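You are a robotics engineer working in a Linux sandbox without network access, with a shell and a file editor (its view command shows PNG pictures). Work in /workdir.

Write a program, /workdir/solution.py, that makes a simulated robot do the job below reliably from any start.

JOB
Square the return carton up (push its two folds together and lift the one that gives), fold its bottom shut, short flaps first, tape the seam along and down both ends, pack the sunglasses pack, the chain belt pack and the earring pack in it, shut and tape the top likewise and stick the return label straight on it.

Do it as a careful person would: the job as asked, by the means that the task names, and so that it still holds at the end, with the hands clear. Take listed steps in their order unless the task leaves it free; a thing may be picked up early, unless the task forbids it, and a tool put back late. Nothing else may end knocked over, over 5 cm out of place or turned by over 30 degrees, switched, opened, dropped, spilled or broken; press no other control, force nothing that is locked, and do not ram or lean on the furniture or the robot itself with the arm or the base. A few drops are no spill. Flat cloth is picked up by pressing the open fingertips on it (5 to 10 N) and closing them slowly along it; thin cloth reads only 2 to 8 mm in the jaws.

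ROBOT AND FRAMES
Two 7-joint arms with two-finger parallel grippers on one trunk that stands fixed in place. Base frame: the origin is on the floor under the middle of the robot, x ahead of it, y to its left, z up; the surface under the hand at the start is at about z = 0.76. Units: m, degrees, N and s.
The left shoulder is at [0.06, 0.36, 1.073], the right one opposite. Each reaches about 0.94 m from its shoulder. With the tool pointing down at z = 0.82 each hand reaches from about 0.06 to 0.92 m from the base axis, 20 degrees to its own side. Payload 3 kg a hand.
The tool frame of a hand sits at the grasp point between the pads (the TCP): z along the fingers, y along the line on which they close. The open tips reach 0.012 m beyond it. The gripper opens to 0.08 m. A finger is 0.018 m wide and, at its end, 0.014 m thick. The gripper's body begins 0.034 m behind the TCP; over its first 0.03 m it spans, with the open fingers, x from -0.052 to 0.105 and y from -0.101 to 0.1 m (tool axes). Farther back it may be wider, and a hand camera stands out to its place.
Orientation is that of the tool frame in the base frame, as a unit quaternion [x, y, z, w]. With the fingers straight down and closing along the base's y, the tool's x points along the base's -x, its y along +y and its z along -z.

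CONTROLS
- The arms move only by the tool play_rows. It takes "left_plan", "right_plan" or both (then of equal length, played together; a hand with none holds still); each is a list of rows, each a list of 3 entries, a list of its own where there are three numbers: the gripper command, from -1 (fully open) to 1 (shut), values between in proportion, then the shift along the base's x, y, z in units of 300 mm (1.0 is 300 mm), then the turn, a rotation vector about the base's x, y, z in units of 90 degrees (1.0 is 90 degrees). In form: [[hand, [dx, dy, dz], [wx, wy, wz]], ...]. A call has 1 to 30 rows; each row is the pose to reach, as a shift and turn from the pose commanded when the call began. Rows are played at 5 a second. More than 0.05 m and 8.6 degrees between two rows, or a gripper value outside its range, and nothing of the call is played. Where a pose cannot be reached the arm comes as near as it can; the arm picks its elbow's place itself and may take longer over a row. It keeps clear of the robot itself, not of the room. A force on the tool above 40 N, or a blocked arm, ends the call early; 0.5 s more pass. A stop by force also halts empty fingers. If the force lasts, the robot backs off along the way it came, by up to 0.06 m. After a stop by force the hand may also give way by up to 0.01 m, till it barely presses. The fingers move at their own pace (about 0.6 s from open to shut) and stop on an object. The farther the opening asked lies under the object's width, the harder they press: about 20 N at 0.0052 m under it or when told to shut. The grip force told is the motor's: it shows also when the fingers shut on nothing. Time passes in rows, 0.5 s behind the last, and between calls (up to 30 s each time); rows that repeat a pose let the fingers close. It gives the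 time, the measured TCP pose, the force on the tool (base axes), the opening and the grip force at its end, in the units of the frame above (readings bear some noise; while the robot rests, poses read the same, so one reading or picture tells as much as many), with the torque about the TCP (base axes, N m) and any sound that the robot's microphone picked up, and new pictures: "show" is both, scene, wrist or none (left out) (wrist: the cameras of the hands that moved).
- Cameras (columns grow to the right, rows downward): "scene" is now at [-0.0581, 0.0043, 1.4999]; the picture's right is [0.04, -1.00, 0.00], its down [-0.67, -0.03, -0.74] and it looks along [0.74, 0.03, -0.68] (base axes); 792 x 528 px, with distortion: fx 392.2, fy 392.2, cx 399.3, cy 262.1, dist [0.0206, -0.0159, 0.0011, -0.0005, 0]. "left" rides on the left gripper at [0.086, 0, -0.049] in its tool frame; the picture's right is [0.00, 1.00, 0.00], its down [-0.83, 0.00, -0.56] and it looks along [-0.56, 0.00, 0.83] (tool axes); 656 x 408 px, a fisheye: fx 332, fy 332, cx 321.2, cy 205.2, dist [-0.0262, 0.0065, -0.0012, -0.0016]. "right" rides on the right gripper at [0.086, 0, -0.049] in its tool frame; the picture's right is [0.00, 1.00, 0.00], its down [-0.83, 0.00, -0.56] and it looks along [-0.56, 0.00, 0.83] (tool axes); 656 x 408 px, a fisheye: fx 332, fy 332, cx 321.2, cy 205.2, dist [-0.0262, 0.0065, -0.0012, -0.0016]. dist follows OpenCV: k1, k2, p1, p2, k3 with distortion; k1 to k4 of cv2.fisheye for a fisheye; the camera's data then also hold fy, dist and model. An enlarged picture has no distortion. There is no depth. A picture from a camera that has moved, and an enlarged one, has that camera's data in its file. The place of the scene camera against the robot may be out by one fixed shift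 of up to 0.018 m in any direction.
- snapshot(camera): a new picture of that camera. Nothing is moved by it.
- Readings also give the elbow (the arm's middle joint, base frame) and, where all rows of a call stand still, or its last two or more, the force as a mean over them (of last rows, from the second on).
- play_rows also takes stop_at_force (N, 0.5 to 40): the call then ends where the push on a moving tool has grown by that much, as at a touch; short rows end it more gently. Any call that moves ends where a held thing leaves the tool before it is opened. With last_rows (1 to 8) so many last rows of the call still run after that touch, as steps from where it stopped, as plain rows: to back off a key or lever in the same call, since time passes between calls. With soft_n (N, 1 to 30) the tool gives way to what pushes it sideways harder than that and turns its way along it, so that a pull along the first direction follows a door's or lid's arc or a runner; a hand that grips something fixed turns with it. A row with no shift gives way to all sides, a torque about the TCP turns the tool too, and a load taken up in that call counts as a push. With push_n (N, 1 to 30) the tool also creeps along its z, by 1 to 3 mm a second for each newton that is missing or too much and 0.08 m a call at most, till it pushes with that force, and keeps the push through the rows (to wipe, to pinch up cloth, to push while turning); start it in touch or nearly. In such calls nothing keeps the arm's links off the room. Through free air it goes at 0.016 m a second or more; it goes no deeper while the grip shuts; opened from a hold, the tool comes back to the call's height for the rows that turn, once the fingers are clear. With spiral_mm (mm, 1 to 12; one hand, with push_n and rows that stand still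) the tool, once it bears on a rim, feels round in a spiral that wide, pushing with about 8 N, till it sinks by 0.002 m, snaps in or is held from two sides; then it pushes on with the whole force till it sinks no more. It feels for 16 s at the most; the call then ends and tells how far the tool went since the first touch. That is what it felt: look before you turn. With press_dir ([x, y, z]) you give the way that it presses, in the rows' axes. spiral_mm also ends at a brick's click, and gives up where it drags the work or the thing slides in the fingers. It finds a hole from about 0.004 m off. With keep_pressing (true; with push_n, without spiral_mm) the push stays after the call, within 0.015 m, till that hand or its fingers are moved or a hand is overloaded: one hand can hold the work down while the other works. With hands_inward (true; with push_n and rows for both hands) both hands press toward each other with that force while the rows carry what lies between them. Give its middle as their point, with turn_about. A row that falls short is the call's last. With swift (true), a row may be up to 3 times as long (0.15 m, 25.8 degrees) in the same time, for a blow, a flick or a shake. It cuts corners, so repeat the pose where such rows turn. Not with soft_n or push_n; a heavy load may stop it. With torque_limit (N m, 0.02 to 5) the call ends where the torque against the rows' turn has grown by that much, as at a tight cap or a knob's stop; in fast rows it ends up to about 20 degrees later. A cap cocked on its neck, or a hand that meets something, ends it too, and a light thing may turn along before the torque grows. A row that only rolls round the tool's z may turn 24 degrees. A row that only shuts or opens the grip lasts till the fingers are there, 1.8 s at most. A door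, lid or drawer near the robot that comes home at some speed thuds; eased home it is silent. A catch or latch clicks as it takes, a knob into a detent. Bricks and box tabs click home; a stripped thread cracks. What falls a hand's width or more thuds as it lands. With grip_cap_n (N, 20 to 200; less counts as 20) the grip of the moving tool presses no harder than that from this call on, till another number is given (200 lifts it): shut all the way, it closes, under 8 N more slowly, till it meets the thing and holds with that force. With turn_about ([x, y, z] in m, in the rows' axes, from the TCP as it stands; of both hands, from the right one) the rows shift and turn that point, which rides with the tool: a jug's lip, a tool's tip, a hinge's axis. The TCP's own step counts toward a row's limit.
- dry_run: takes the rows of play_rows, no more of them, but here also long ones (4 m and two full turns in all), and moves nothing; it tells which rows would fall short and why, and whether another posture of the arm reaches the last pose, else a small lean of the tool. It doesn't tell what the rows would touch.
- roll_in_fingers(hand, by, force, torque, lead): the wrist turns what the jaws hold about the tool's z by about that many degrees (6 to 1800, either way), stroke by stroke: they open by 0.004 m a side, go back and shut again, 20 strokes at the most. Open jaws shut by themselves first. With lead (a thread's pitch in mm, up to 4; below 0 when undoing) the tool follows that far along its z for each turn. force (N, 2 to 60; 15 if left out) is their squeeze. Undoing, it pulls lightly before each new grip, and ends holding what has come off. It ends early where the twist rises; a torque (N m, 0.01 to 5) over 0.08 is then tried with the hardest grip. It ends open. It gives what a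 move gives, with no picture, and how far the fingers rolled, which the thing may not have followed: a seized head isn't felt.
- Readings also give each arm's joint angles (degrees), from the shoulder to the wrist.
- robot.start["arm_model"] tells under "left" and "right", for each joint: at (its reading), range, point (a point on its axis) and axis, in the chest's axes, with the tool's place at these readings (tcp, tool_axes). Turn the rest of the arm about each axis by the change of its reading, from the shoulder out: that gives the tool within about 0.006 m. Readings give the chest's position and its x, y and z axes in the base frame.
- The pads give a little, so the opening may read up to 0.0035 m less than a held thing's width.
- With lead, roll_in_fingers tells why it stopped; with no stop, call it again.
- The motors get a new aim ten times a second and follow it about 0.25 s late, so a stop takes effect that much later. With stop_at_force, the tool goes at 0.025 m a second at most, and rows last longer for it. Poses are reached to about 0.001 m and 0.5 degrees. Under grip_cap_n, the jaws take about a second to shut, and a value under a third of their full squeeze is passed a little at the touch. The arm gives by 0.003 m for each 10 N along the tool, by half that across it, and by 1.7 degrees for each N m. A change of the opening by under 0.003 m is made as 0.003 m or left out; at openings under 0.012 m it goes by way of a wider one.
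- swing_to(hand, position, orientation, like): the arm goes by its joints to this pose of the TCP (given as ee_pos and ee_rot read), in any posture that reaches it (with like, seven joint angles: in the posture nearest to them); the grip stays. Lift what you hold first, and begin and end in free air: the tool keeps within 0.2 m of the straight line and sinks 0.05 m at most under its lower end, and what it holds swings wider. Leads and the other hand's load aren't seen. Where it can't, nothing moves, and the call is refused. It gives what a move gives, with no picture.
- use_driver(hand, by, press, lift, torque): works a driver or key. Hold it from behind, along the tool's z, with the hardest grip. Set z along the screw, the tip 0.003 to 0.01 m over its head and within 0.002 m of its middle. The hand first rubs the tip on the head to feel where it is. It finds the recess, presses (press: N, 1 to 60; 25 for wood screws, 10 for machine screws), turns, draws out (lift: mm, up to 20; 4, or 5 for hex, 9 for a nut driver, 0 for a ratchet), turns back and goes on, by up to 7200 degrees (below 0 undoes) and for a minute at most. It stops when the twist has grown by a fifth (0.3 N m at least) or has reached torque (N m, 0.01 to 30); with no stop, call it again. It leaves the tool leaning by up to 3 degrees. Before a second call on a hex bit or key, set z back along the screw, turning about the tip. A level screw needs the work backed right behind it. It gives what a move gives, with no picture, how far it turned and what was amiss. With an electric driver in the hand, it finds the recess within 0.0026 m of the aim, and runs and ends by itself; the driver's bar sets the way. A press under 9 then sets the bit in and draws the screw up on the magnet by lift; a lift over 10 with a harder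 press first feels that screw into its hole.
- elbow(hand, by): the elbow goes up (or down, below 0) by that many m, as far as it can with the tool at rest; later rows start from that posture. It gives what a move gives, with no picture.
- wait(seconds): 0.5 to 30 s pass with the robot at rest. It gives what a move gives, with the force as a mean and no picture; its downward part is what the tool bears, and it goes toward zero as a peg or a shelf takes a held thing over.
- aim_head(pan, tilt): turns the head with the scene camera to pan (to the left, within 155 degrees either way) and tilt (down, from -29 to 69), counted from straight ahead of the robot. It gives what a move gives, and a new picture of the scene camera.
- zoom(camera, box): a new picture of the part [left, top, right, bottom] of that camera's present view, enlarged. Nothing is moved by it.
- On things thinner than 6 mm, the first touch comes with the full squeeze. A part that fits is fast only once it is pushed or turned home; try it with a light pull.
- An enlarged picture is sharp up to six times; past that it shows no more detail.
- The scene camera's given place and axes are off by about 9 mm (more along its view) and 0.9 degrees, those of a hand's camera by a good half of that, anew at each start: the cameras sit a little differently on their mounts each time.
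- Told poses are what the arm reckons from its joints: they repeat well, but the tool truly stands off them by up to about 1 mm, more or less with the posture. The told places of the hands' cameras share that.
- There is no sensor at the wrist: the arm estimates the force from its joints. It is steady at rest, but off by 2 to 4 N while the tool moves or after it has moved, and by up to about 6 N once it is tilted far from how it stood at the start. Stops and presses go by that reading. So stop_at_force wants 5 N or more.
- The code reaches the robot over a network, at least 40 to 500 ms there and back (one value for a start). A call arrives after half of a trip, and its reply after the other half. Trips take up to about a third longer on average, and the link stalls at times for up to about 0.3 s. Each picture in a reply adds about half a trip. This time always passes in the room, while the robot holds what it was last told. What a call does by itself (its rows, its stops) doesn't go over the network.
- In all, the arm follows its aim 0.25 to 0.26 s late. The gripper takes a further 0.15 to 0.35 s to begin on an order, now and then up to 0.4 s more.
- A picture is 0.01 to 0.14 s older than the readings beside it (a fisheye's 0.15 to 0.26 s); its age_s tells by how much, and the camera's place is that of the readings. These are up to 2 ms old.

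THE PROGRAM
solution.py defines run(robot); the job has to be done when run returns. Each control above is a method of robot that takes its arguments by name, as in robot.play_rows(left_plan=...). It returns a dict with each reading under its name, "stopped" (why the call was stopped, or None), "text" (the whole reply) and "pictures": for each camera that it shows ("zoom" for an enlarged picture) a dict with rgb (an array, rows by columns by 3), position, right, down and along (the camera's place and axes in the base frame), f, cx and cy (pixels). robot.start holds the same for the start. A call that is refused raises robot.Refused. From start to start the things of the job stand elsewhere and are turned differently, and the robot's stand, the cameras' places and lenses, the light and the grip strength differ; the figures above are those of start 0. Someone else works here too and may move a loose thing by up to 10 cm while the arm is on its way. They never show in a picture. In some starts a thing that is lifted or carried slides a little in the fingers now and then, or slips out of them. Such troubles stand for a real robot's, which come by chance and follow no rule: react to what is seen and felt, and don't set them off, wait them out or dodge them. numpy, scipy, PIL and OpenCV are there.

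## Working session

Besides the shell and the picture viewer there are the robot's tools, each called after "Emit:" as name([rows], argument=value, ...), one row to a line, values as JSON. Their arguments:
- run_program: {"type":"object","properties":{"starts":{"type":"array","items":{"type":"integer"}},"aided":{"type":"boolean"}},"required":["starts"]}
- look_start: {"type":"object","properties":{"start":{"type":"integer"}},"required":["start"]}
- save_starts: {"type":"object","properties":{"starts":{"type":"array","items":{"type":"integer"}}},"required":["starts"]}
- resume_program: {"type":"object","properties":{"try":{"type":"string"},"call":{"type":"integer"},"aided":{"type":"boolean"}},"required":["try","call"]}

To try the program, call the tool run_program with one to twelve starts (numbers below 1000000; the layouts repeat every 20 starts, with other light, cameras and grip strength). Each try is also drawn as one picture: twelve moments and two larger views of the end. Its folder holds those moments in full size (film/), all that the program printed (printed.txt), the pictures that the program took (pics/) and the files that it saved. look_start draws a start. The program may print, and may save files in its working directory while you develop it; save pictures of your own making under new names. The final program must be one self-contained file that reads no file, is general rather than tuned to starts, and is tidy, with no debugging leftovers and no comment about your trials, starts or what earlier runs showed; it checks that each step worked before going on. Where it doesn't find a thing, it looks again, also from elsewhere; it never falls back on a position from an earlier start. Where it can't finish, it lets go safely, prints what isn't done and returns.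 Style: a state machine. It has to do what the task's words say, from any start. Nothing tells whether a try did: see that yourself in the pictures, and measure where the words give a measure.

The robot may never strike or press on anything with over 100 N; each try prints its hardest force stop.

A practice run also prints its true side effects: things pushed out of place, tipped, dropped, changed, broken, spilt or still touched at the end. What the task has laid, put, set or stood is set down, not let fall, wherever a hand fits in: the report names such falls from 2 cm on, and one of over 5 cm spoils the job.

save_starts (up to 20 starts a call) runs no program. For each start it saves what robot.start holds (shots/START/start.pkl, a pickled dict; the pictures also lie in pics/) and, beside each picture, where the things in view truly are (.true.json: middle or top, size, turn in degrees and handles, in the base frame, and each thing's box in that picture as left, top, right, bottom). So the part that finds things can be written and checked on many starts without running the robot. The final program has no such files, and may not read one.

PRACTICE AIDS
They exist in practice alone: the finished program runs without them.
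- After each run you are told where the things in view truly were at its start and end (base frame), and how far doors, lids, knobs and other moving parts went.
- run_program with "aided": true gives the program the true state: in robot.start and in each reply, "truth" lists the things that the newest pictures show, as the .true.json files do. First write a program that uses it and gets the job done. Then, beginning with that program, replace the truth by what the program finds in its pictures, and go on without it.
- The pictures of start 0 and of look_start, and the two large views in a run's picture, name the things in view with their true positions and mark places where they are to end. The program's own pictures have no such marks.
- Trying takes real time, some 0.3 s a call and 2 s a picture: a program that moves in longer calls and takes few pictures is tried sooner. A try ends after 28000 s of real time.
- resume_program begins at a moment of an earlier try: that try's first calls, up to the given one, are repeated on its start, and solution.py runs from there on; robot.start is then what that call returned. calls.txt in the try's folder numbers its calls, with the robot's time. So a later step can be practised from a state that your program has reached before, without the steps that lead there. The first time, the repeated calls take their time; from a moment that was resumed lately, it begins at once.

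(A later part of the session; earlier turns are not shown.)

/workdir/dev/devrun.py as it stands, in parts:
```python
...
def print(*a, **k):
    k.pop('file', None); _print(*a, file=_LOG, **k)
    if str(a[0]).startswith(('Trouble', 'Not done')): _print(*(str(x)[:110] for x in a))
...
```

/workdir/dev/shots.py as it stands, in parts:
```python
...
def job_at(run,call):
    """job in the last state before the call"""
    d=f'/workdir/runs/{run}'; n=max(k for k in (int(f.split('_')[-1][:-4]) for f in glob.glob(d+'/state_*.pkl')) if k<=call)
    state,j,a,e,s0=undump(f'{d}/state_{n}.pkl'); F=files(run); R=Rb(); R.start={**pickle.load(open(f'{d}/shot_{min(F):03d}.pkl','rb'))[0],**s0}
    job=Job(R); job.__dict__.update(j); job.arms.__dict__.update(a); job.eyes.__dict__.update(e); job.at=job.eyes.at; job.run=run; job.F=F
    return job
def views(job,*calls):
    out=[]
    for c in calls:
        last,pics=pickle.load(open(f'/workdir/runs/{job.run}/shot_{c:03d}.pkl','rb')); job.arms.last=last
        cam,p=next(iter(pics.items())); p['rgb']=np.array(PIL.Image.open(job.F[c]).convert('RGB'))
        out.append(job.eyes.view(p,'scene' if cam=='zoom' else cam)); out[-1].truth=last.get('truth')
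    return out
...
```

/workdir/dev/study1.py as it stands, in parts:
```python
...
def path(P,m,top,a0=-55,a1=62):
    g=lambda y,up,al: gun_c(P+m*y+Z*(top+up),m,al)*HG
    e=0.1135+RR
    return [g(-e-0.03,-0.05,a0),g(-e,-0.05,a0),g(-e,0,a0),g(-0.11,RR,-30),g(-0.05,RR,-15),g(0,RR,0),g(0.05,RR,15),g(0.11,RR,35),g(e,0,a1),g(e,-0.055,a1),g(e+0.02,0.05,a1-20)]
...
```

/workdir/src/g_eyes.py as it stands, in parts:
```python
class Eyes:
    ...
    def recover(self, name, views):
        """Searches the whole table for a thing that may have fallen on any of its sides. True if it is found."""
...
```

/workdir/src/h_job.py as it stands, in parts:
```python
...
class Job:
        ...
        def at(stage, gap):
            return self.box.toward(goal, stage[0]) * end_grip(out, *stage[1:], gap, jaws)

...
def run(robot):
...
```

```bash
cd /workdir; cat src/g_eyes.py; cat dev/shots.py
```

```text
class Eyes:
    """Finds the things by fitting their shapes into the pictures of all three cameras."""

    TABLETOP = np.array(list(itertools.product(np.linspace(0.45, 0.8, 20), np.linspace(-0.65, 0.4, 55), [TABLE])))
    TILES = np.array(list(itertools.product(0.42 + TILE * np.arange(3), -0.68 + TILE * np.arange(6))))

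    def __init__(self, arms):
        self.arms, self.scene = arms, arms.robot.start["pictures"]["scene"]
        self.errors, self.tables = {camera: np.zeros(6) for camera in MOUNTS}, {}
        self.at, self.sizes = {}, dict(PACKS)
        self.rim, self.skew, self.angles = RIM["bottom"], 0.0, np.zeros(4)

    def glance(self, *hands):
        return [self.view(self.arms.call("snapshot", camera=h)["pictures"][h], h) for h in hands]

    def take(self, middle, half, hands=SIDES):
        """New pictures: that of the scene camera, enlarged to so far round the middle, and those of the hands."""
        scene = self.scene
        *sideways, depth = np.array([scene["right"], scene["down"], scene["along"]]) @ (middle - scene["position"])
        corners = (sideways + np.outer([-half, half], [1, 0.75])) * scene["f"] / depth + [scene["cx"], scene["cy"]]
        box = np.clip(corners, 0, scene["rgb"].shape[1::-1]).astype(int).ravel().tolist()
        return [self.view(self.arms.call("zoom", camera="scene", box=box)["pictures"]["zoom"], "scene"), *self.glance(*hands)]

    def view(self, picture, camera):
        view = View(picture, camera, self.arms, self.errors[camera])
        bare = self.TABLETOP[view.shows(self.TABLETOP, self.blocks())]
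        if len(bare) > 120 or camera not in self.tables:
            self.tables[camera] = np.median(view.read(view.project(bare)), 0)
        view.table = self.tables[camera]
        return view

    def shape(self, name, pose=None):
        """The shape of a thing as it was last known, or at a pose."""
        pose = pose or self.at[name]
        values, spreads = [*pose.p[:2], pose.yaw], [0.01, 0.01, 6]
        if name == "carton":
            parts, closing = functools.partial(carton_parts, self.rim), self.angles[2:].min()
            values += [self.skew, *self.angles]
            spreads += [2, *(0.01 if closing > fixed else 5 for fixed in (20, 20, 80, 80))]
        elif name in PACKS:
            parts = functools.partial(pack_parts, name, self.sizes[name])
        else:
            parts = {"flat carton": flat_parts, "gun": gun_parts, "label": label_parts}[name]
        return Shape(parts, values, spreads, Pose(Z * pose.p[2]), Pose(0 * Z, turn(Z, -pose.yaw) @ pose.R))

    def blocks(self, *but):
        return [part for name in self.at if name not in but for part in self.shape(name).blocks()]

    def accept(self, name, shape):
        self.at[name] = shape.pose
        if name == "carton":
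            self.skew, self.angles = shape.values[3], shape.values[4:]

    def nearby(self, name, views):
        """How well a thing fits at the best place near its last one, and its shape there."""
        shape, blocks = self.shape(name), self.blocks(name)
        turns = np.linspace(-13.5, 13.5, 7) if "carton" in name else range(-48, 49, 8)
        return best([shape, *shape.sought(views, blocks, [shape.values[:2]], turns, 0.005)], views, blocks)

    def locate(self, name, views, flaps=()):
        """Finds a thing near its last place, and these flaps of the carton at any angle. Gives how well it fits, or 0."""
        merit, shape = self.nearby(name, views)
        if flaps:
            was = self.angles
            self.angles = np.array([self.flap(k, shape, views) if k in flaps else was[k] for k in range(4)], float)
            if self.angles[2:].min() > 20:
                self.angles[:2] = SHUT
            merit, shape = self.nearby(name, views)
        if merit < (FAIR if shape.pose.near(self.at[name], 0.02, 8) else SURE):
            return 0
        self.accept(name, shape)
        return merit

    def look(self, name, flaps=()):
        middle = self.at[name].p + Z * self.rim * 0.7 * (name == "carton")
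        return self.locate(name, self.take(middle, 0.26 if "carton" in name else 0.21), flaps)

    def flap(self, k, carton, views):
        """The angle at which a flap fits best."""
        blocks = [*self.blocks("carton"), *carton.blocks()[::2], *(carton.blocks()[1::2][j] for j in range(4) if j // 2 != k // 2)]
        leaf = Shape(lambda angle: [(Flap(OUTS[k], self.rim).leaf(angle), "card", False)], [0] * 4, [1] * 4, carton.pose)
        return max(range(-75, 91, 3), key=lambda angle: leaf.moved([0, 0, 0, angle]).worth(views, blocks, 0.002)[0, 0]
                   + 0.06 * (abs(angle - self.angles[k]) < 12))

    def anywhere(self, name, views, rest, turns, tiles=TILES):
        """How well a thing fits at the best place on the table, lying like rest but for one of the turns, and its shape there."""
        blocks = self.blocks(name)
        return best(self.shape(name, rest.shifted(Z * TABLE)).sought(views, blocks, tiles, turns, 0.008), views, blocks)

    def recover(self, name, views):
        """Searches the whole table for a thing that may have fallen on any of its sides. True if it is found."""
        found, turns = [], range(0, 180 if name in (*PACKS, "carton") else 360, 10)
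        for size in itertools.permutations(PACKS[name]) if name in PACKS else [None]:
            if size and size[0] < size[1]:
                continue
            self.sizes[name] = size
            for rest in GUN_RESTS[::12] if name == "gun" else [Pose(self.at[name].p * Z - Z * TABLE)]:
                found.append((*self.anywhere(name, views, rest, turns), size))
        merit, shape, self.sizes[name] = max(found, key=lambda f: f[0])
        if name == "gun":
            merit, shape = max((self.anywhere(name, views, rest, turns, [shape.values[:2]]) for rest in GUN_RESTS), key=lambda f: f[0])
        if merit > GOOD:
            self.accept(name, shape)
        return merit > GOOD

    def calibrate(self, views):
        """Fits the errors of the cameras' mounts together with the places of all things known."""
        shapes = {name: self.shape(name) for name in self.at}
        things = list(shapes.values())
        fit(things, [view for view in views if view.camera != "scene"], [], (0.008, 0.006, 0.004, 0.003, 0.002, 0.002), True)
        for scene in (view for view in views if view.camera == "scene"):
            scene.error += self.offset(scene, things)
            fit(things, views, [], (0.006, 0.004, 0.003, 0.002, 0.0015, 0.001, 0.001, 0.001), True)
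        self.at.update({name: shape.pose for name, shape in shapes.items()})

    def offset(self, scene, things):
        """Roughly how the scene camera has to be shifted and rolled to show the things where they are."""
        points, tangents = map(np.concatenate, zip(*(thing.outline() for thing in things)))
        seen, found = scene.shows(points, self.blocks()), []
        along = unit(points.mean(0) - scene.eye)
        shifts = np.array(list(itertools.product(np.arange(-0.072, 0.073, 0.004), repeat=2))) @ axes(along, Y).T[:2]
        for depth, roll in itertools.product(np.linspace(-0.06, 0.06, 9), np.linspace(-0.042, 0.042, 7)):
            change = np.r_[depth * along, roll * along]
            worth = scene.edginess(points[seen], tangents[seen], scene.project(points[seen] - shifts[:, None], change), 0.003).sum(1)
            found.append((worth.max(), change + np.r_[shifts[worth.argmax()], 0, 0, 0]))
        return max(found, key=lambda f: f[0])[1]

    def taped(self, spots, views):
        """For each spot of the carton's seam, whether its colour differs from that of the card beside it."""
        points = self.at["carton"] * (np.array(spots)[:, None, None] + np.multiply.outer([[0.014, 0.034], [-0.014, -0.034]], Y))
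        contrasts = []
        for view in views:
            seen = view.shows(points.reshape(-1, 3), self.blocks()).reshape(-1, 2, 2).all(2)
            change = np.diff(view.read(view.project(points))[..., 1:], axis=2)[:, :, 0]
            contrasts.append(np.linalg.norm(change, axis=2) * seen)
        return np.max(contrasts, 0).min(1) > 0.14

    def inside(self, name, views):
        """At which end of the carton a pack's paint shows (1 left, 0 middle, -1 right); None if too little of it does."""
        grid = np.array(list(itertools.product(np.arange(-0.1, 0.101, 0.004), np.arange(-0.072, 0.073, 0.004), [0.035])))
        points = self.at["carton"] * grid
        painted = max((view.shows(points, self.shape("carton").blocks()) & (view.likeness(view.project(points)[:, None], [name])[:, 0] > 0.4)
                       for view in views), key=np.sum)
        if painted.sum() * 0.004 ** 2 > 0.55 * PACKS[name][0] * PACKS[name][1]:
            return int(np.clip(round(np.median(grid[painted, 0]) / 0.07), -1, 1))

    def paper(self, place, views):
        """The label's x, y and yaw in the frame of the place where it is expected; None if it doesn't lie flat near there."""
        shape, blocks = Shape(paper_parts, [0, 0, 0], [0.01, 0.01, 6], place), self.blocks("label", "carton")
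        merit, shape = best([shape, *shape.sought(views, blocks, [(0, 0)], (-16, -8, 0, 8, 16), 0.005)], views, blocks)
        return shape.values if merit > GOOD else None
"""views of a dev run by call number"""
import sys,os,glob,pickle,json
import numpy as np, PIL.Image
exec(compile(''.join(open('/workdir/src/'+f).read() for f in sorted(os.listdir('/workdir/src'))),'/tmp/all.py','exec'))
def undump(path):
    class U(pickle.Unpickler):
        def persistent_load(self, pid):
            if pid[0] == 'Carried': return Carried(*pid[1])
            o = object.__new__(Pose); o.__dict__.update(pid[1]); return o
    return U(open(path, 'rb')).load()
def files(run):
    d=f'/workdir/runs/{run}'; sh=sorted(int(f.split('_')[-1][:-4]) for f in glob.glob(d+'/shot_*.pkl'))
    ps=sorted((f for f in glob.glob(d+'/pics/*.png') if not os.path.basename(f).startswith('000')),key=lambda f:int(os.path.basename(f).split('_')[0]))
    return dict(zip(sh[::-1],ps[::-1]))
class Rb:
    Refused=RuntimeError
def job_at(run,call):
    """job in the last state before the call"""
    d=f'/workdir/runs/{run}'; n=max(k for k in (int(f.split('_')[-1][:-4]) for f in glob.glob(d+'/state_*.pkl')) if k<=call)
    state,j,a,e,s0=undump(f'{d}/state_{n}.pkl'); F=files(run); R=Rb(); R.start={**pickle.load(open(f'{d}/shot_{min(F):03d}.pkl','rb'))[0],**s0}
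    job=Job(R); job.__dict__.update(j); job.arms.__dict__.update(a); job.eyes.__dict__.update(e); job.at=job.eyes.at; job.run=run; job.F=F
    return job
def views(job,*calls):
    out=[]
    for c in calls:
        last,pics=pickle.load(open(f'/workdir/runs/{job.run}/shot_{c:03d}.pkl','rb')); job.arms.last=last
        cam,p=next(iter(pics.items())); p['rgb']=np.array(PIL.Image.open(job.F[c]).convert('RGB'))
        out.append(job.eyes.view(p,'scene' if cam=='zoom' else cam)); out[-1].truth=last.get('truth')
    return out
def draw(V,shapes,blocks,path,w=520,spots=True):
    ims=[]
    for v in V:
        im=v.picture['rgb'].copy()
        for s in shapes:
            solid=[*blocks,*s.blocks()]; pts=s.outline()[0]
            for u in v.project(pts[v.shows(pts,solid)]): cv2.circle(im,tuple(int(round(k)) for k in u),1,(0,255,0),-1)
            if spots and len(s.spots):
                pts=s.points(s.spots); g=v.shows(pts,solid)
                if g.any():
                    px=v.project(pts[g]); L=v.likeness(px[None],s.paints[g])[0]
                    for u,l in zip(px,L): cv2.circle(im,tuple(int(round(k)) for k in u),2,(0,0,255) if l>.5 else (255,0,255),-1)
        ims.append(cv2.resize(im,(w,int(w*.68)),interpolation=cv2.INTER_AREA))
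    while len(ims)%3 and len(ims)>3: ims.append(ims[0]*0)
    PIL.Image.fromarray(np.concatenate([np.concatenate(ims[k:k+3],1) for k in range(0,len(ims),3)])).save(path)
```

```bash
cd /workdir; cat > /tmp/i7.py <<'EOF'
import sys; sys.path.insert(0,'/workdir/dev')
import shots
from shots import *
import time,multiprocessing as mp
J=[(os.path.basename(d),int(l.split()[0])) for d in sorted(glob.glob('/workdir/runs/06[34]_*')) for l in open(d+'/log.txt') if ' recover ' in l]
J=[j for k,j in enumerate(J) if not(j[0] in('064_start41',) and j[1]>140) and j[1]!=556]
_b=shots.best
L=[]
def bb(*a):
    r=_b(*a); L.append(r); return r
shots.best=bb
def one(j):
    L.clear(); run,c=j; job=job_at(run,c); ks=[k for k in sorted(job.F) if k<=c][-5:]
    what=[l for l in open(f'/workdir/runs/{run}/log.txt') if l.split()[0]==str(c) and 'anywhere' in l][0].split()[2]
    if what!='gun': return None
    V=views(job,*ks); t=time.process_time(); ok=job.eyes.recover('gun',V); g=job.at['gun']; m=[r[0] for r in L]
    tr=[x for v in V if v.truth for x in v.truth if 'gun' in x['name']]
    return f"{run[2:]} {c} {ok} coarse {np.round(m[:2],2)} fine k={np.argmax(m[2:])} {np.round(sorted(m[2:])[-3:],2)} flat {np.round(m[2:4],2)} {np.round(g.p,3)} {g.yaw:.0f} cpu {time.process_time()-t:.0f} {tr[-1] if tr else None}"
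print(J)
with mp.Pool(2) as p:
    for r in p.imap(one,J):
        if r: print(r[:330],flush=True)
EOF
export OMP_NUM_THREADS=1; timeout 560 python3 /tmp/i7.py
```

```text
[('063_start42', 126), ('063_start42', 376), ('063_start42', 742), ('063_start42', 883), ('063_start45', 255), ('063_start45', 283), ('063_start45', 302), ('063_start45', 325), ('063_start45', 357), ('063_start45', 389), ('063_start45', 421), ('063_start45', 454), ('063_start45', 486), ('063_start45', 518), ('063_start47', 348), ('063_start47', 530), ('063_start49', 25), ('063_start52', 523), ('063_start55', 546), ('064_start41', 82), ('064_start41', 135), ('064_start42', 179), ('064_start42', 233), ('064_start42', 301)]
3_start42 126 True coarse [0.53 0.22] fine k=0 [0.28 0.3  0.53] flat [0.53 0.26] [ 0.921 -0.529  0.789] 133 cpu 44 {'name': 'blue tape gun', 'centre': [0.923, -0.529, 0.789], 'size': [0.307, 0.125, 0.058], 'yaw': 133.0, 'tilt': 0, 'foot_top_z': [0.76, 0.818], 'handles': [[0.999, -0.586, 0.789]]}
3_start42 376 True coarse [0.61 0.21] fine k=0 [0.31 0.37 0.61] flat [0.61 0.37] [ 0.725 -0.566  0.789] 34 cpu 46 {'name': 'blue tape gun', 'centre': [0.726, -0.567, 0.789], 'size': [0.307, 0.125, 0.058], 'yaw': 34.0, 'tilt': 0, 'foot_top_z': [0.76, 0.818], 'handles': [[0.658, -0.634, 0.789]]}
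3_start42 742 True coarse [0.56 0.22] fine k=0 [0.27 0.35 0.56] flat [0.56 0.35] [ 0.709 -0.515  0.789] 9 cpu 45 {'name': 'blue tape gun', 'centre': [0.71, -0.516, 0.789], 'size': [0.307, 0.125, 0.058], 'yaw': 9.0, 'tilt': 0, 'foot_top_z': [0.76, 0.818], 'handles': [[0.62, -0.548, 0.789]]}
3_start42 883 True coarse [0.61 0.22] fine k=0 [0.3  0.37 0.61] flat [0.61 0.37] [ 0.748 -0.511  0.789] 41 cpu 45 {'name': 'blue tape gun', 'centre': [0.749, -0.512, 0.789], 'size': [0.307, 0.125, 0.058], 'yaw': 41.0, 'tilt': 0, 'foot_top_z': [0.76, 0.818], 'handles': [[0.69, -0.586, 0.789]]}
3_start45 255 True coarse [0.19 0.32] fine k=3 [0.36 0.44 0.5 ] flat [0.19 0.18] [ 0.734 -0.44   0.81 ] 161 cpu 47 {'name': 'blue tape gun', 'centre': [0.734, -0.441, 0.809], 'size': [0.307, 0.125, 0.058], 'yaw': 161.0, 'tilt': 90, 'foot_top_z': [0.696, 0.923], 'handles': [[0.823, -0.471, 0.792]]}
3_start45 283 True coarse [0.21 0.36] fine k=3 [0.4  0.45 0.52] flat [0.2  0.24] [ 0.756 -0.392  0.81 ] 148 cpu 48 {'name': 'blue tape gun', 'centre': [0.755, -0.393, 0.809], 'size': [0.307, 0.125, 0.058], 'yaw': 147.0, 'tilt': 90, 'foot_top_z': [0.696, 0.923], 'handles': [[0.834, -0.444, 0.792]]}
3_start45 302 False coarse [0.26 0.21] fine k=3 [0.28 0.3  0.31] flat [0.24 0.23] [ 0.755 -0.393  0.81 ] 147 cpu 53 {'name': 'blue tape gun', 'centre': [0.779, -0.365, 0.814], 'size': [0.307, 0.125, 0.058], 'yaw': 123.0, 'tilt': 66, 'foot_top_z': [0.697, 0.931], 'handles': [[0.836, -0.439, 0.797]]}
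3_start45 325 False coarse [0.26 0.21] fine k=3 [0.28 0.3  0.31] flat [0.23 0.25] [ 0.755 -0.393  0.81 ] 147 cpu 54 {'name': 'blue tape gun', 'centre': [0.779, -0.365, 0.814], 'size': [0.307, 0.125, 0.058], 'yaw': 123.0, 'tilt': 66, 'foot_top_z': [0.697, 0.931], 'handles': [[0.836, -0.439, 0.797]]}
3_start45 357 False coarse [0.26 0.22] fine k=3 [0.27 0.3  0.31] flat [0.24 0.25] [ 0.755 -0.393  0.81 ] 147 cpu 54 {'name': 'blue tape gun', 'centre': [0.779, -0.365, 0.814], 'size': [0.307, 0.125, 0.058], 'yaw': 123.0, 'tilt': 66, 'foot_top_z': [0.697, 0.931], 'handles': [[0.836, -0.439, 0.797]]}
3_start45 389 False coarse [0.26 0.21] fine k=3 [0.28 0.31 0.31] flat [0.24 0.24] [ 0.755 -0.393  0.81 ] 147 cpu 54 {'name': 'blue tape gun', 'centre': [0.779, -0.365, 0.814], 'size': [0.307, 0.125, 0.058], 'yaw': 123.0, 'tilt': 66, 'foot_top_z': [0.697, 0.931], 'handles': [[0.836, -0.439, 0.797]]}
3_start45 421 False coarse [0.26 0.2 ] fine k=3 [0.28 0.31 0.32] flat [0.24 0.25] [ 0.755 -0.393  0.81 ] 147 cpu 53 {'name': 'blue tape gun', 'centre': [0.779, -0.365, 0.814], 'size': [0.307, 0.125, 0.058], 'yaw': 123.0, 'tilt': 66, 'foot_top_z': [0.697, 0.931], 'handles': [[0.836, -0.439, 0.797]]}
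3_start45 454 False coarse [0.26 0.22] fine k=3 [0.28 0.3  0.31] flat [0.23 0.24] [ 0.755 -0.393  0.81 ] 147 cpu 54 {'name': 'blue tape gun', 'centre': [0.779, -0.365, 0.814], 'size': [0.307, 0.125, 0.058], 'yaw': 123.0, 'tilt': 66, 'foot_top_z': [0.697, 0.931], 'handles': [[0.836, -0.439, 0.797]]}
3_start45 486 False coarse [0.23 0.21] fine k=3 [0.27 0.3  0.31] flat [0.25 0.24] [ 0.755 -0.393  0.81 ] 147 cpu 52 {'name': 'blue tape gun', 'centre': [0.779, -0.365, 0.814], 'size': [0.307, 0.125, 0.058], 'yaw': 123.0, 'tilt': 66, 'foot_top_z': [0.697, 0.931], 'handles': [[0.836, -0.439, 0.797]]}
3_start45 518 False coarse [0.26 0.2 ] fine k=3 [0.26 0.3  0.31] flat [0.25 0.26] [ 0.755 -0.393  0.81 ] 147 cpu 51 {'name': 'blue tape gun', 'centre': [0.779, -0.365, 0.814], 'size': [0.307, 0.125, 0.058], 'yaw': 123.0, 'tilt': 66, 'foot_top_z': [0.697, 0.931], 'handles': [[0.836, -0.439, 0.797]]}
3_start47 348 True coarse [0.61 0.23] fine k=0 [0.27 0.37 0.61] flat [0.61 0.37] [ 0.68  -0.519  0.789] 3 cpu 49 {'name': 'blue tape gun', 'centre': [0.681, -0.52, 0.789], 'size': [0.307, 0.125, 0.058], 'yaw': 3.0, 'tilt': 0, 'foot_top_z': [0.76, 0.818], 'handles': [[0.588, -0.542, 0.789]]}
3_start47 530 True coarse [0.61 0.24] fine k=0 [0.3  0.39 0.61] flat [0.61 0.39] [ 0.595 -0.454  0.789] -23 cpu 49 {'name': 'blue tape gun', 'centre': [0.595, -0.454, 0.789], 'size': [0.307, 0.125, 0.058], 'yaw': -23.0, 'tilt': 0, 'foot_top_z': [0.76, 0.818], 'handles': [[0.503, -0.433, 0.789]]}
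3_start52 523 True coarse [0.19 0.27] fine k=21 [0.35 0.46 0.47] flat [0.18 0.1 ] [ 0.716 -0.328  0.848] 103 cpu 42 {'name': 'blue tape gun', 'centre': [0.716, -0.329, 0.847], 'size': [0.307, 0.125, 0.058], 'yaw': 103.0, 'tilt': 90, 'foot_top_z': [0.691, 1.003], 'handles': [[0.727, -0.377, 0.928]]}
3_start55 546 True coarse [0.6  0.23] fine k=0 [0.3  0.38 0.6 ] flat [0.6  0.38] [ 0.718 -0.527  0.789] 29 cpu 50 {'name': 'blue tape gun', 'centre': [0.72, -0.528, 0.789], 'size': [0.307, 0.125, 0.058], 'yaw': 29.0, 'tilt': 0, 'foot_top_z': [0.76, 0.818], 'handles': [[0.647, -0.588, 0.789]]}
4_start41 82 True coarse [0.16 0.33] fine k=20 [0.4  0.48 0.48] flat [0.16 0.18] [ 0.621 -0.468  0.847] 149 cpu 53 {'name': 'blue tape gun', 'centre': [0.621, -0.47, 0.847], 'size': [0.307, 0.125, 0.058], 'yaw': 148.0, 'tilt': 90, 'foot_top_z': [0.691, 1.003], 'handles': [[0.662, -0.496, 0.928]]}
4_start41 135 True coarse [0.19 0.28] fine k=15 [0.43 0.45 0.52] flat [0.17 0.16] [ 0.621 -0.483  0.839] -7 cpu 54 {'name': 'blue tape gun', 'centre': [0.621, -0.484, 0.837], 'size': [0.307, 0.125, 0.058], 'yaw': -7.0, 'tilt': 90, 'foot_top_z': [0.714, 0.96], 'handles': [[0.545, -0.475, 0.893]]}
4_start42 179 True coarse [0.21 0.35] fine k=3 [0.39 0.44 0.51] flat [0.22 0.22] [ 0.737 -0.549  0.81 ] 122 cpu 53 {'name': 'blue tape gun', 'centre': [0.738, -0.55, 0.809], 'size': [0.307, 0.125, 0.058], 'yaw': 122.0, 'tilt': 90, 'foot_top_z': [0.696, 0.923], 'handles': [[0.787, -0.629, 0.792]]}
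```

```bash
cd /workdir; cat src/d_ways.py src/f_shapes.py
```

```text
# The carton's frame: origin on the table under its middle, x along the seam to the left, y toward the robot.
LENGTH, WIDTH, WALL, CARD, FLAP, SLOT = 0.22, 0.16, 0.101, 0.0035, 0.0815, 0.0022
OUTS = X, -X, Y, -Y
RIM = {"bottom": 0.182, "top": 0.103}
SHUT, TAPING_YAW = 88, 112
FINGER, PAD, REACH = 0.00875, 0.014, 0.775
HAND_HULL = np.array([*itertools.product((-0.019, 0.019), np.linspace(-0.102, 0.102, 11), (-0.034, -0.075, -0.115)),
                      *itertools.product((-FINGER, FINGER), (-0.055, 0.055), (0.012, -0.015)),
                      *itertools.product((-0.052, 0.11), (-0.015, 0.015), (-0.05, -0.08)),
                      *itertools.product((-0.04, 0.04), (-0.04, 0.04), (-0.15, -0.23))])
FLAT_HULL = np.array([[x, y, 0.005] for x in np.linspace(-0.19, 0.19, 9) for y in np.linspace(-0.131, 0.131, 7)])
PACKS = {"sunglasses": (0.15, 0.055, 0.04), "chain belt": (0.095, 0.056, 0.036), "earring": (0.075, 0.052, 0.028)}
LABEL, FEEDER = (0.114, 0.076), 0.075

# The tape gun's frame: x from the handle to the roller, z up as it lies.
GUN_HEIGHT, GUN_TAIL, HANDLE_Y = 0.029, -0.132, -0.0175
ROLL, ROLLER, ROLLER_RADIUS = np.array([0.0363, 0.0095, 0]), np.array([0.14, -0.051, 0]), 0.0125
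GUN_GRIP = Pose([-0.047, HANDLE_Y, -0.002], axes([sin(28), 0, -cos(28)], X))
GUN_BLOCKS = (((0.031, 0.008), (0.053, 0.053, 0.058)), ((-0.09, HANDLE_Y), (0.065, 0.012, 0.046)),
              ((0.11, -0.035), (0.04, 0.03, 0.058)))
GUN_RESTS = (Pose(Z * GUN_HEIGHT), Pose(Z * 0.026, turn(X, 180)), Pose(Z * 0.045, turn(Y, -6.6) @ turn(X, 90)),
             *(Pose(Z * 0.0542, turn(Y, nose) @ turn(X, -90)) * Pose(-ROLL) for nose in np.linspace(-21.6, 50.7, 19)))


class Flap:
    """One of the four upper flaps. Its angle counts from upright, and grows as it is folded in."""

    def __init__(self, out, rim):
        self.out, self.along = np.asarray(out, float), np.cross(Z, out)
        self.long = abs(out[1]) > 0.5
        self.span = LENGTH if self.long else WIDTH
        self.hinge = self.out * ((WIDTH if self.long else LENGTH) + CARD) / 2 + Z * (rim - CARD * (not self.long))

    def radial(self, angle):
        return Z * cos(angle) - self.out * sin(angle)

    def normal(self, angle):
        return self.out * cos(angle) + Z * sin(angle)

    def at(self, angle, radius, depth=CARD / 2):
        return self.hinge + radius * self.radial(angle) + depth * self.normal(angle)

    def leaf(self, angle):
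        corner = np.array([CARD / 2, self.span / 2 - SLOT, 0])
        return block(-corner, corner + Z * FLAP, Pose(self.hinge, axes(self.radial(angle), self.normal(angle))))


def touch(point, normal, z, x, jaws):
    """The hand with the foremost edge or corner of its finger ends on a point of a face."""
    R = axes(z, x)
    lead = np.sign(np.round(-np.asarray(normal) @ R, 3))
    return tip(point - R @ (lead * [FINGER, jaws / 2 + PAD, 0]), z, x, jaws)


def leaning(out, lean):
    return -out * sin(lean) - Z * cos(lean)


def both_rolls(way):
    return [way, [pose.reversed() for pose in way]]


def diamond(opening):
    """The length of the diagonal between the folds, and its angles with the short and the long wall."""
    length = math.sqrt(LENGTH ** 2 + WIDTH ** 2 + 2 * LENGTH * WIDTH * cos(opening))
    long = math.degrees(math.asin(WIDTH * sin(opening) / length))
    return length, opening - long, long


def on_fold(side, opening, tilt, jaws, squeeze):
    """A hand on its fold of the opening carton. Frame: x from the left fold to the right one, z to the upper walls."""
    length, *angles = diamond(opening)
    upper, lower = angles if side == "left" else angles[::-1]
    z, y = np.array([sin(tilt), -cos(tilt)]), np.array([cos(tilt), sin(tilt)])
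    up, down = np.array([-sin(upper), cos(upper)]), np.array([-sin(lower), -cos(lower)])
    if tilt >= 90 - lower:
        outer = np.linalg.solve([down, up], [CARD, CARD - jaws * (up @ y)])
    else:
        past = CARD * down + 0.002 * z
        outer = np.linalg.solve([y, up], [CARD * (down @ y), CARD - jaws * (up @ y)])
        outer = past if tilt < 45 or (outer - past) @ z < 0 else outer
    a, b = outer + y * jaws / 2
    s = 1 if side == "left" else -1
    return tip([s * (a + squeeze - length / 2), 0, b], [s * z[0], 0, z[1]], -Y, jaws)


def pitched(pose, degrees):
    """The hand tilted about its closing line, on the corner of its fingers that then leads."""
    corner = math.copysign(FINGER, degrees)
    return pose.turned(pose.R[:, 1], -degrees, pose * [corner, 0, 0.012]).shifted(-pose.R[:, 0] * corner * bool(degrees))


def squaring_way(side, flat, stand, pitch=0):
    """From the folds of the flat carton up into the air, and round so that its bottom flaps point up."""
    s = 1 if side == "left" else -1
    tilt, height = (12, 0.0035) if side == "left" else (16, 0.009)
    across = s * X * cos(tilt) + Z * sin(tilt)
    beside = flat * tip(Z * height - s * X * 0.202 + 0.04 * across, leaning(-s * X, tilt), -Y, 0.08)
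    pushed = beside.shifted(s * flat.R[:, 0] * 0.018)
    way = [beside.shifted(Z * 0.09), beside.shifted(Z * 0.02), beside, pushed, pushed.shifted(Z * 0.025 * (s < 0))]
    for opening, tilts, jaws, height, nose, roll, squeeze, share in (
            (20, (20, 22), 0.08, 0.04, 5, 0, 0.003, 0), (30, (28, 26), 0.06, 0.06, 3, 0, 0.002, 0),
            (45, (38, 32), 0.04, 0.1, 0, 0, 0.002, 0.1), (60, (50, 42), 0.025, 0.14, 0, 0, 0.001, 0.4),
            (62, (70, 60), 0.025, 0.18, 0, 0, 0.001, 0.8), (66, (90, 90), 0.025, 0.23, 0, 0, 0.001, 1),
            (68, (90, 90), 0.025, 0.23, 0, 45, 0.001, 1), (70, (90, 90), 0.025, 0.22, 0, 90, 0.001, 1)):
        frame = flat.toward(stand, share) * Pose(Z * height, turn(Y, -nose) @ turn(X, -roll))
        way.append(frame * on_fold(side, opening, tilts[s < 0], jaws, squeeze))
    return [pitched(pose, pitch) for pose in way[:-3]] + way[-3:]


def standing_fold(side, stand, opening, height):
    return stand * Pose(Z * height, turn(X, -90)) * on_fold(side, opening, 90, 0.025, 0.001)


def prefold_way(flap, start, camera):
    """Shut fingers bend a short flap far in, so that it stays low, and leave."""
    def on(angle):
        tilt = max(42, 8 - angle)
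        radius = 0.044 + PAD * (1 if angle + tilt < 90 else -1)
        return touch(flap.at(angle, radius) + 0.025 * camera, flap.normal(angle), leaning(flap.out, tilt), camera, 0)

    near = on(start).shifted(flap.out * 0.035)
    out = on(65).shifted(Z * 0.02)
    return [near.shifted(flap.out * 0.03 + Z * 0.05), near, *map(on, np.linspace(start, 127, 14)), on(110), on(90),
            on(75), out, out.back(0.09)]


def spread_way(flap, most, lean, camera):
    """Open fingers reach in behind an upright flap and bend it outward."""
    def on(angle):
        return touch(flap.at(angle, 0.06, -CARD / 2), -flap.normal(angle), leaning(flap.out, lean), camera * flap.out, 0.06)

    inside = on(0).shifted(-flap.out * (0.012 + 0.022 * sin(lean)))
    arc = [on(a) for a in np.linspace(-max(lean, 10), -most, 7)]
    return [inside.shifted(Z * 0.07 + flap.out * 0.05), inside.shifted(Z * 0.05), inside, *arc, *arc[-2:1:-1], arc[2].shifted(Z * 0.09)]


def holder(rim, side, angle, lift=0.0):
    """Open fingers on the ends of both short flaps, close by one long flap."""
    point = Flap(X, rim).at(angle, FLAP - 0.002)
    return tip(side * 0.05 + Z * (point[2] + lift), -Z, side, min(0.08, 2 * point[0] + 0.007))


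def pinch(flap, end, angle, jaws, inset=0.018):
    """The hand at one end of a long flap, with the flap between its pads."""
    radial = flap.radial(angle)
    return Pose(flap.at(angle, 0.069, 0) + end * (LENGTH / 2 - inset),
                axes(-end * cos(10) - radial * sin(10), radial), jaws)


def straddle(rim, angle, lift=0.0, lean=52):
    """The left fingers on both long flaps, near the left end."""
    point = Flap(Y, rim).at(angle, 0.068)
    return touch(X * 0.07 + Z * (point[2] + lift), Z, leaning(X, lean), -X, min(0.08, 2 * point[1]))


def end_grip(out, roll, pitch, height, gap, jaws):
    """The finger ends on an end wall, rolled about a level axle at this height. They grip up to a pitch of 15 degrees."""
    point = out * (LENGTH / 2 + CARD + gap) + Z * math.copysign(FINGER, pitch)
    return Pose(Z * height, turn(X, roll)) * touch(point, out, leaning(out, 90 - pitch), -Z, jaws)


def taping(top, x, up, lean):
    """The tape gun with its roller's axle at x, up over the carton's top, and its handle leaning to the left."""
    return Pose(X * x + Z * (top + up), axes(Y, leaning(X, lean))) * Pose(-ROLLER)


def laying_out(roll):
    """The gun hangs by its tail; its roller trails on the table till it lies right side up, and it is pushed home."""
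    stations = [(0.09, 0.33, 10), (0.09, 0.266, 45), (-0.06, 0.249, 40)]
    stations += [(0.032 - 0.284 * cos(a) + 0.029 * sin(a), 0.284 * sin(a) + 0.029 * (cos(a) - 1), 10 + a / 2) for a in range(55, -1, -11)]
    return [Pose([x, HANDLE_Y, up], axes(leaning(-X, lean), roll * X)) for x, up, lean in (*stations, (GUN_TAIL, 0, 10))]


def on_roll(gun, pitch, roll):
    """The hand across the roll of the gun that stands on its edge, in the gun's frame."""
    out = turn(Z, pitch) @ gun.R[2]
    return Pose(ROLL + 0.038 * out, axes(-out, roll * np.cross(Z, out)), 0.08)


def righting(gun, grip):
    """The gun is stood on the same edge, tilted till it must come down right side up, and left. Frame: the gun as it will lie."""
    foot = -gun.R[2] * (gun.p[2] - TABLE) - Z * GUN_HEIGHT
    stand, *tilted = (grip.turned(np.cross(gun.R[2], Z), angle, foot).opened(None) for angle in (90, 78, 66, 56, 46))
    return [stand.shifted(Z * 0.1), stand.shifted(Z * 0.02), stand, *tilted, tilted[-1].back(0.06), tilted[-1].back(0.06).shifted(Z * 0.1)]


class Loose:
    """Where a thing on the table is gripped (best first) and where it is pressed on to slide it. Frame: on the table under it."""

    def __init__(self, grips, outline, top, size, turns):
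        self.grips, self.outline, self.top, self.size, self.turns = grips, np.array(outline), top, size, turns

    @classmethod
    def pack(cls, size):
        grips = [Pose(Z * (size[2] - 0.003), turn(X, tilt) @ axes(leaning(-roll * X, 15), roll * X), 0.08)
                 for tilt in (0, 8, -8) for roll in (1, -1)]
        outline = [[x * size[0], y * size[1], 0.02] for x in np.linspace(-0.5, 0.5, 7) for y in (-0.5, 0.5)]
        return cls(grips, outline, 0 * Z, size, range(-45, 46, 15))

    @classmethod
    def gun(cls, up):
        grips = [Pose([GUN_TAIL, up * HANDLE_Y, GUN_HEIGHT], axes(leaning(-roll * X, lean), roll * X), 0.05)
                 for lean in (10, 35) for roll in (1, -1)]
        outline = [ROLL + 0.055 * heading(a) for a in range(0, 360, 30)] + [ROLLER + 0.012 * X, [-0.152, HANDLE_Y, 0]]
        return cls(grips, np.array(outline) * [1, up, 1] + Z * 0.02, ROLL * [1, up, 1], (0.08, 0.08, 0.0545), [0])

    def pressed(self, yaw, lean):
        """The finger ends on its top, as far apart as they fit on it."""
        length, width, height = self.size
        spread = min((length - 0.026) / (abs(sin(yaw)) + 1e-6), (width - 0.022) / (abs(cos(yaw)) + 1e-6), 0.08)
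        return touch(self.top + Z * (height - 0.002), Z, leaning(heading(yaw), lean), heading(yaw), spread - PAD)


def viewpoint(target, out, height):
    """The open hand whose camera looks at the target from so far out and above it."""
    R = axes(-out - Z * height, out) @ axes([-0.56, 0, 0.83], [0.83, 0, 0.56]).T
    return Pose(target + out + Z * height - R @ [0.086, 0, -0.049], R, 0.08)


def laying(hand, slot, camera):
    """The hand above the open carton and in it, at its left end (slot 1), its right end or its middle."""
    tilt = 25 * slot if slot else -10 * (hand == "left")
    put = Pose([0.06 * slot, 0, 0.056 if slot else 0.046], turn(Y, -tilt) @ axes(leaning(-camera * Y, 15), camera * Y))
    return [put.shifted(Z * 0.2), put]


def on_tab(x, up, camera, jaws=0.0):
    """The hand on the label's free end (frame: the flat label, x from that end to the other), one finger above it."""
    return tip(X * x + Z * up, leaning(-X, 40), camera * Y, jaws)


def peeling(camera):
    """Round the end that stands over the feeder, and up till the label is off."""
    return [on_tab(-0.08, 0.07, camera, 0.04), on_tab(-0.06, -0.002, camera, 0.04), on_tab(-0.032, -0.002, camera, 0.04),
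            on_tab(-0.032, 0.016, camera, 0.04), on_tab(-0.02, 0.046, camera), on_tab(-0.004, 0.076, camera), on_tab(0, 0.16, camera)]


def sticking(camera):
    """The label comes down on its far end and is rolled flat from there."""
    return [on_tab(x, up, camera) for x, up in ((-0.001, 0.13), (-0.001, 0.085), (-0.001, 0.074), (-0.023, 0.043), (-0.032, 0.018))]


def smoothing():
    """The backs of the finger ends hold the label's far end, and then press it down spot by spot."""
    spots = [(x, 0.046) for x in np.linspace(0.047, -0.047, 6)] + [(x, 0) for x in (-0.038, 0, 0.038)]
    stations = [(0.13, 0.06, 0.022), *((0.047, up, 0.022) for up in (0.02, -0.003, 0.008)),
                *((x, up, jaws) for x, jaws in spots for up in (0.008, -0.003, -0.003, 0.008)), (0.05, 0.06, 0)]
    return [touch(X * x + Z * up, Z, leaning(X, 52), -X, jaws) for x, up, jaws in stations]


# Paints: brightness, redness and yellowness against the table's; how glare may change each, and how widely each varies.
PAINTS = {"card": ((-0.15, 0.16, 0.37), (0, 0, 0), (0.7, 0.1, 0.18)),
          "paper": ((0.3, -0.25, -0.4), (0, 0, 0), (0.35, 0.13, 0.25)),
          "feeder": ((-0.7, -0.2, -0.45), (0, 0, 0), (0.5, 0.13, 0.2)),
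          "handle": ((-0.5, -0.58, -1.0), (0, 0, 0), (0.5, 0.3, 0.45)),
          "tape": ((0.05, 0.33, 0.9), (0, 0, 0), (0.4, 0.18, 0.4)),
          "sunglasses": ((-1.0, -0.08, -0.2), (0.55, -0.03, -0.05), (0.45, 0.11, 0.18)),
          "chain belt": ((-0.45, 0.95, 0.95), (0.6, -0.35, -0.4), (0.5, 0.22, 0.35)),
          "earring": ((-0.1, 0.32, -0.15), (0.6, -0.55, -0.42), (0.45, 0.13, 0.14))}
# How well a shape has to fit: where it was expected, as the best of a thorough search, and elsewhere at one look.
FAIR, GOOD, SURE = 0.25, 0.33, 0.41
TILE = 0.23
MOUNTS = {"scene": np.array([0.015] * 3 + [0.016] * 3), **dict.fromkeys(SIDES, np.array([0.005] * 3 + [0.009] * 3))}


def flat_parts():
    parts = []
    for start, end, low, high, short in ((-0.19, -0.03, 0.0052, 0.0108, 1), (-0.03, 0.19, 0.011, 0.011, 0),
                                         (-0.19, 0.03, 0.00175, 0.00175, 0), (0.03, 0.19, 0.0022, 0.0078, 1)):
        sheet = Pose([(start + end) / 2, 0, (low + high) / 2], turn(Y, -math.degrees((high - low) / (end - start))))
        half, crease = (end - start) / 2, WALL / 2 - CARD * short
        parts.append((block([-half, -crease, -CARD / 2], [half, crease, CARD / 2], sheet), "card", False))
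        parts += [(block([SLOT - half, s * crease, -CARD / 2], [half - SLOT, s * (crease + FLAP), CARD / 2], sheet), "card", False)
                  for s in (1, -1)]
    return parts


def carton_parts(rim, skew, *angles):
    """Walls and upper flaps; skew shifts the long walls against each other, and the angles go by the order of OUTS."""
    parts, shear = [], matrix(Pose(0 * Z, np.eye(3) + np.outer(X, Y) * sin(skew)))
    for out, angle in zip(OUTS, angles):
        flap = Flap(out, rim)
        half, wall = flap.span / 2, Pose(flap.hinge, axes(Z, out))
        parts += [block([-CARD / 2, -half - CARD / 2, -rim + CARD * 2 * (not flap.long)], [CARD / 2, half + CARD / 2, 0], wall),
                  flap.leaf(angle)]
    return [(shear @ part, "card", False) for part in parts]


def pack_parts(name, size):
    return [(block(np.multiply(size, [-0.5, -0.5, 0]), np.multiply(size, [0.5, 0.5, 1])), name, False)]


def paper_parts():
    return [(block([-LABEL[0] / 2, -LABEL[1] / 2, -0.0002], [LABEL[0] / 2, LABEL[1] / 2, 0]), "paper", False)]


def label_parts():
    return [*paper_parts(), (block([-0.024, -0.0587, -FEEDER], [0.082, 0.0587, -0.0008]), "feeder", False)]


def gun_parts():
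    def disc(middle, radius, top):
        return block(middle - [radius, radius, 0.024], middle + [radius, radius, top])

    return [(block([-0.152, -0.0275, -0.012], [-0.024, -0.007, 0.0147]), "handle", False),
            (disc(ROLL, 0.0542, 0.0252), "tape", True), (disc(ROLL, 0.0364, 0.0256), None, True),
            (disc(ROLLER, 0.0114, 0.0273), None, True)]
```

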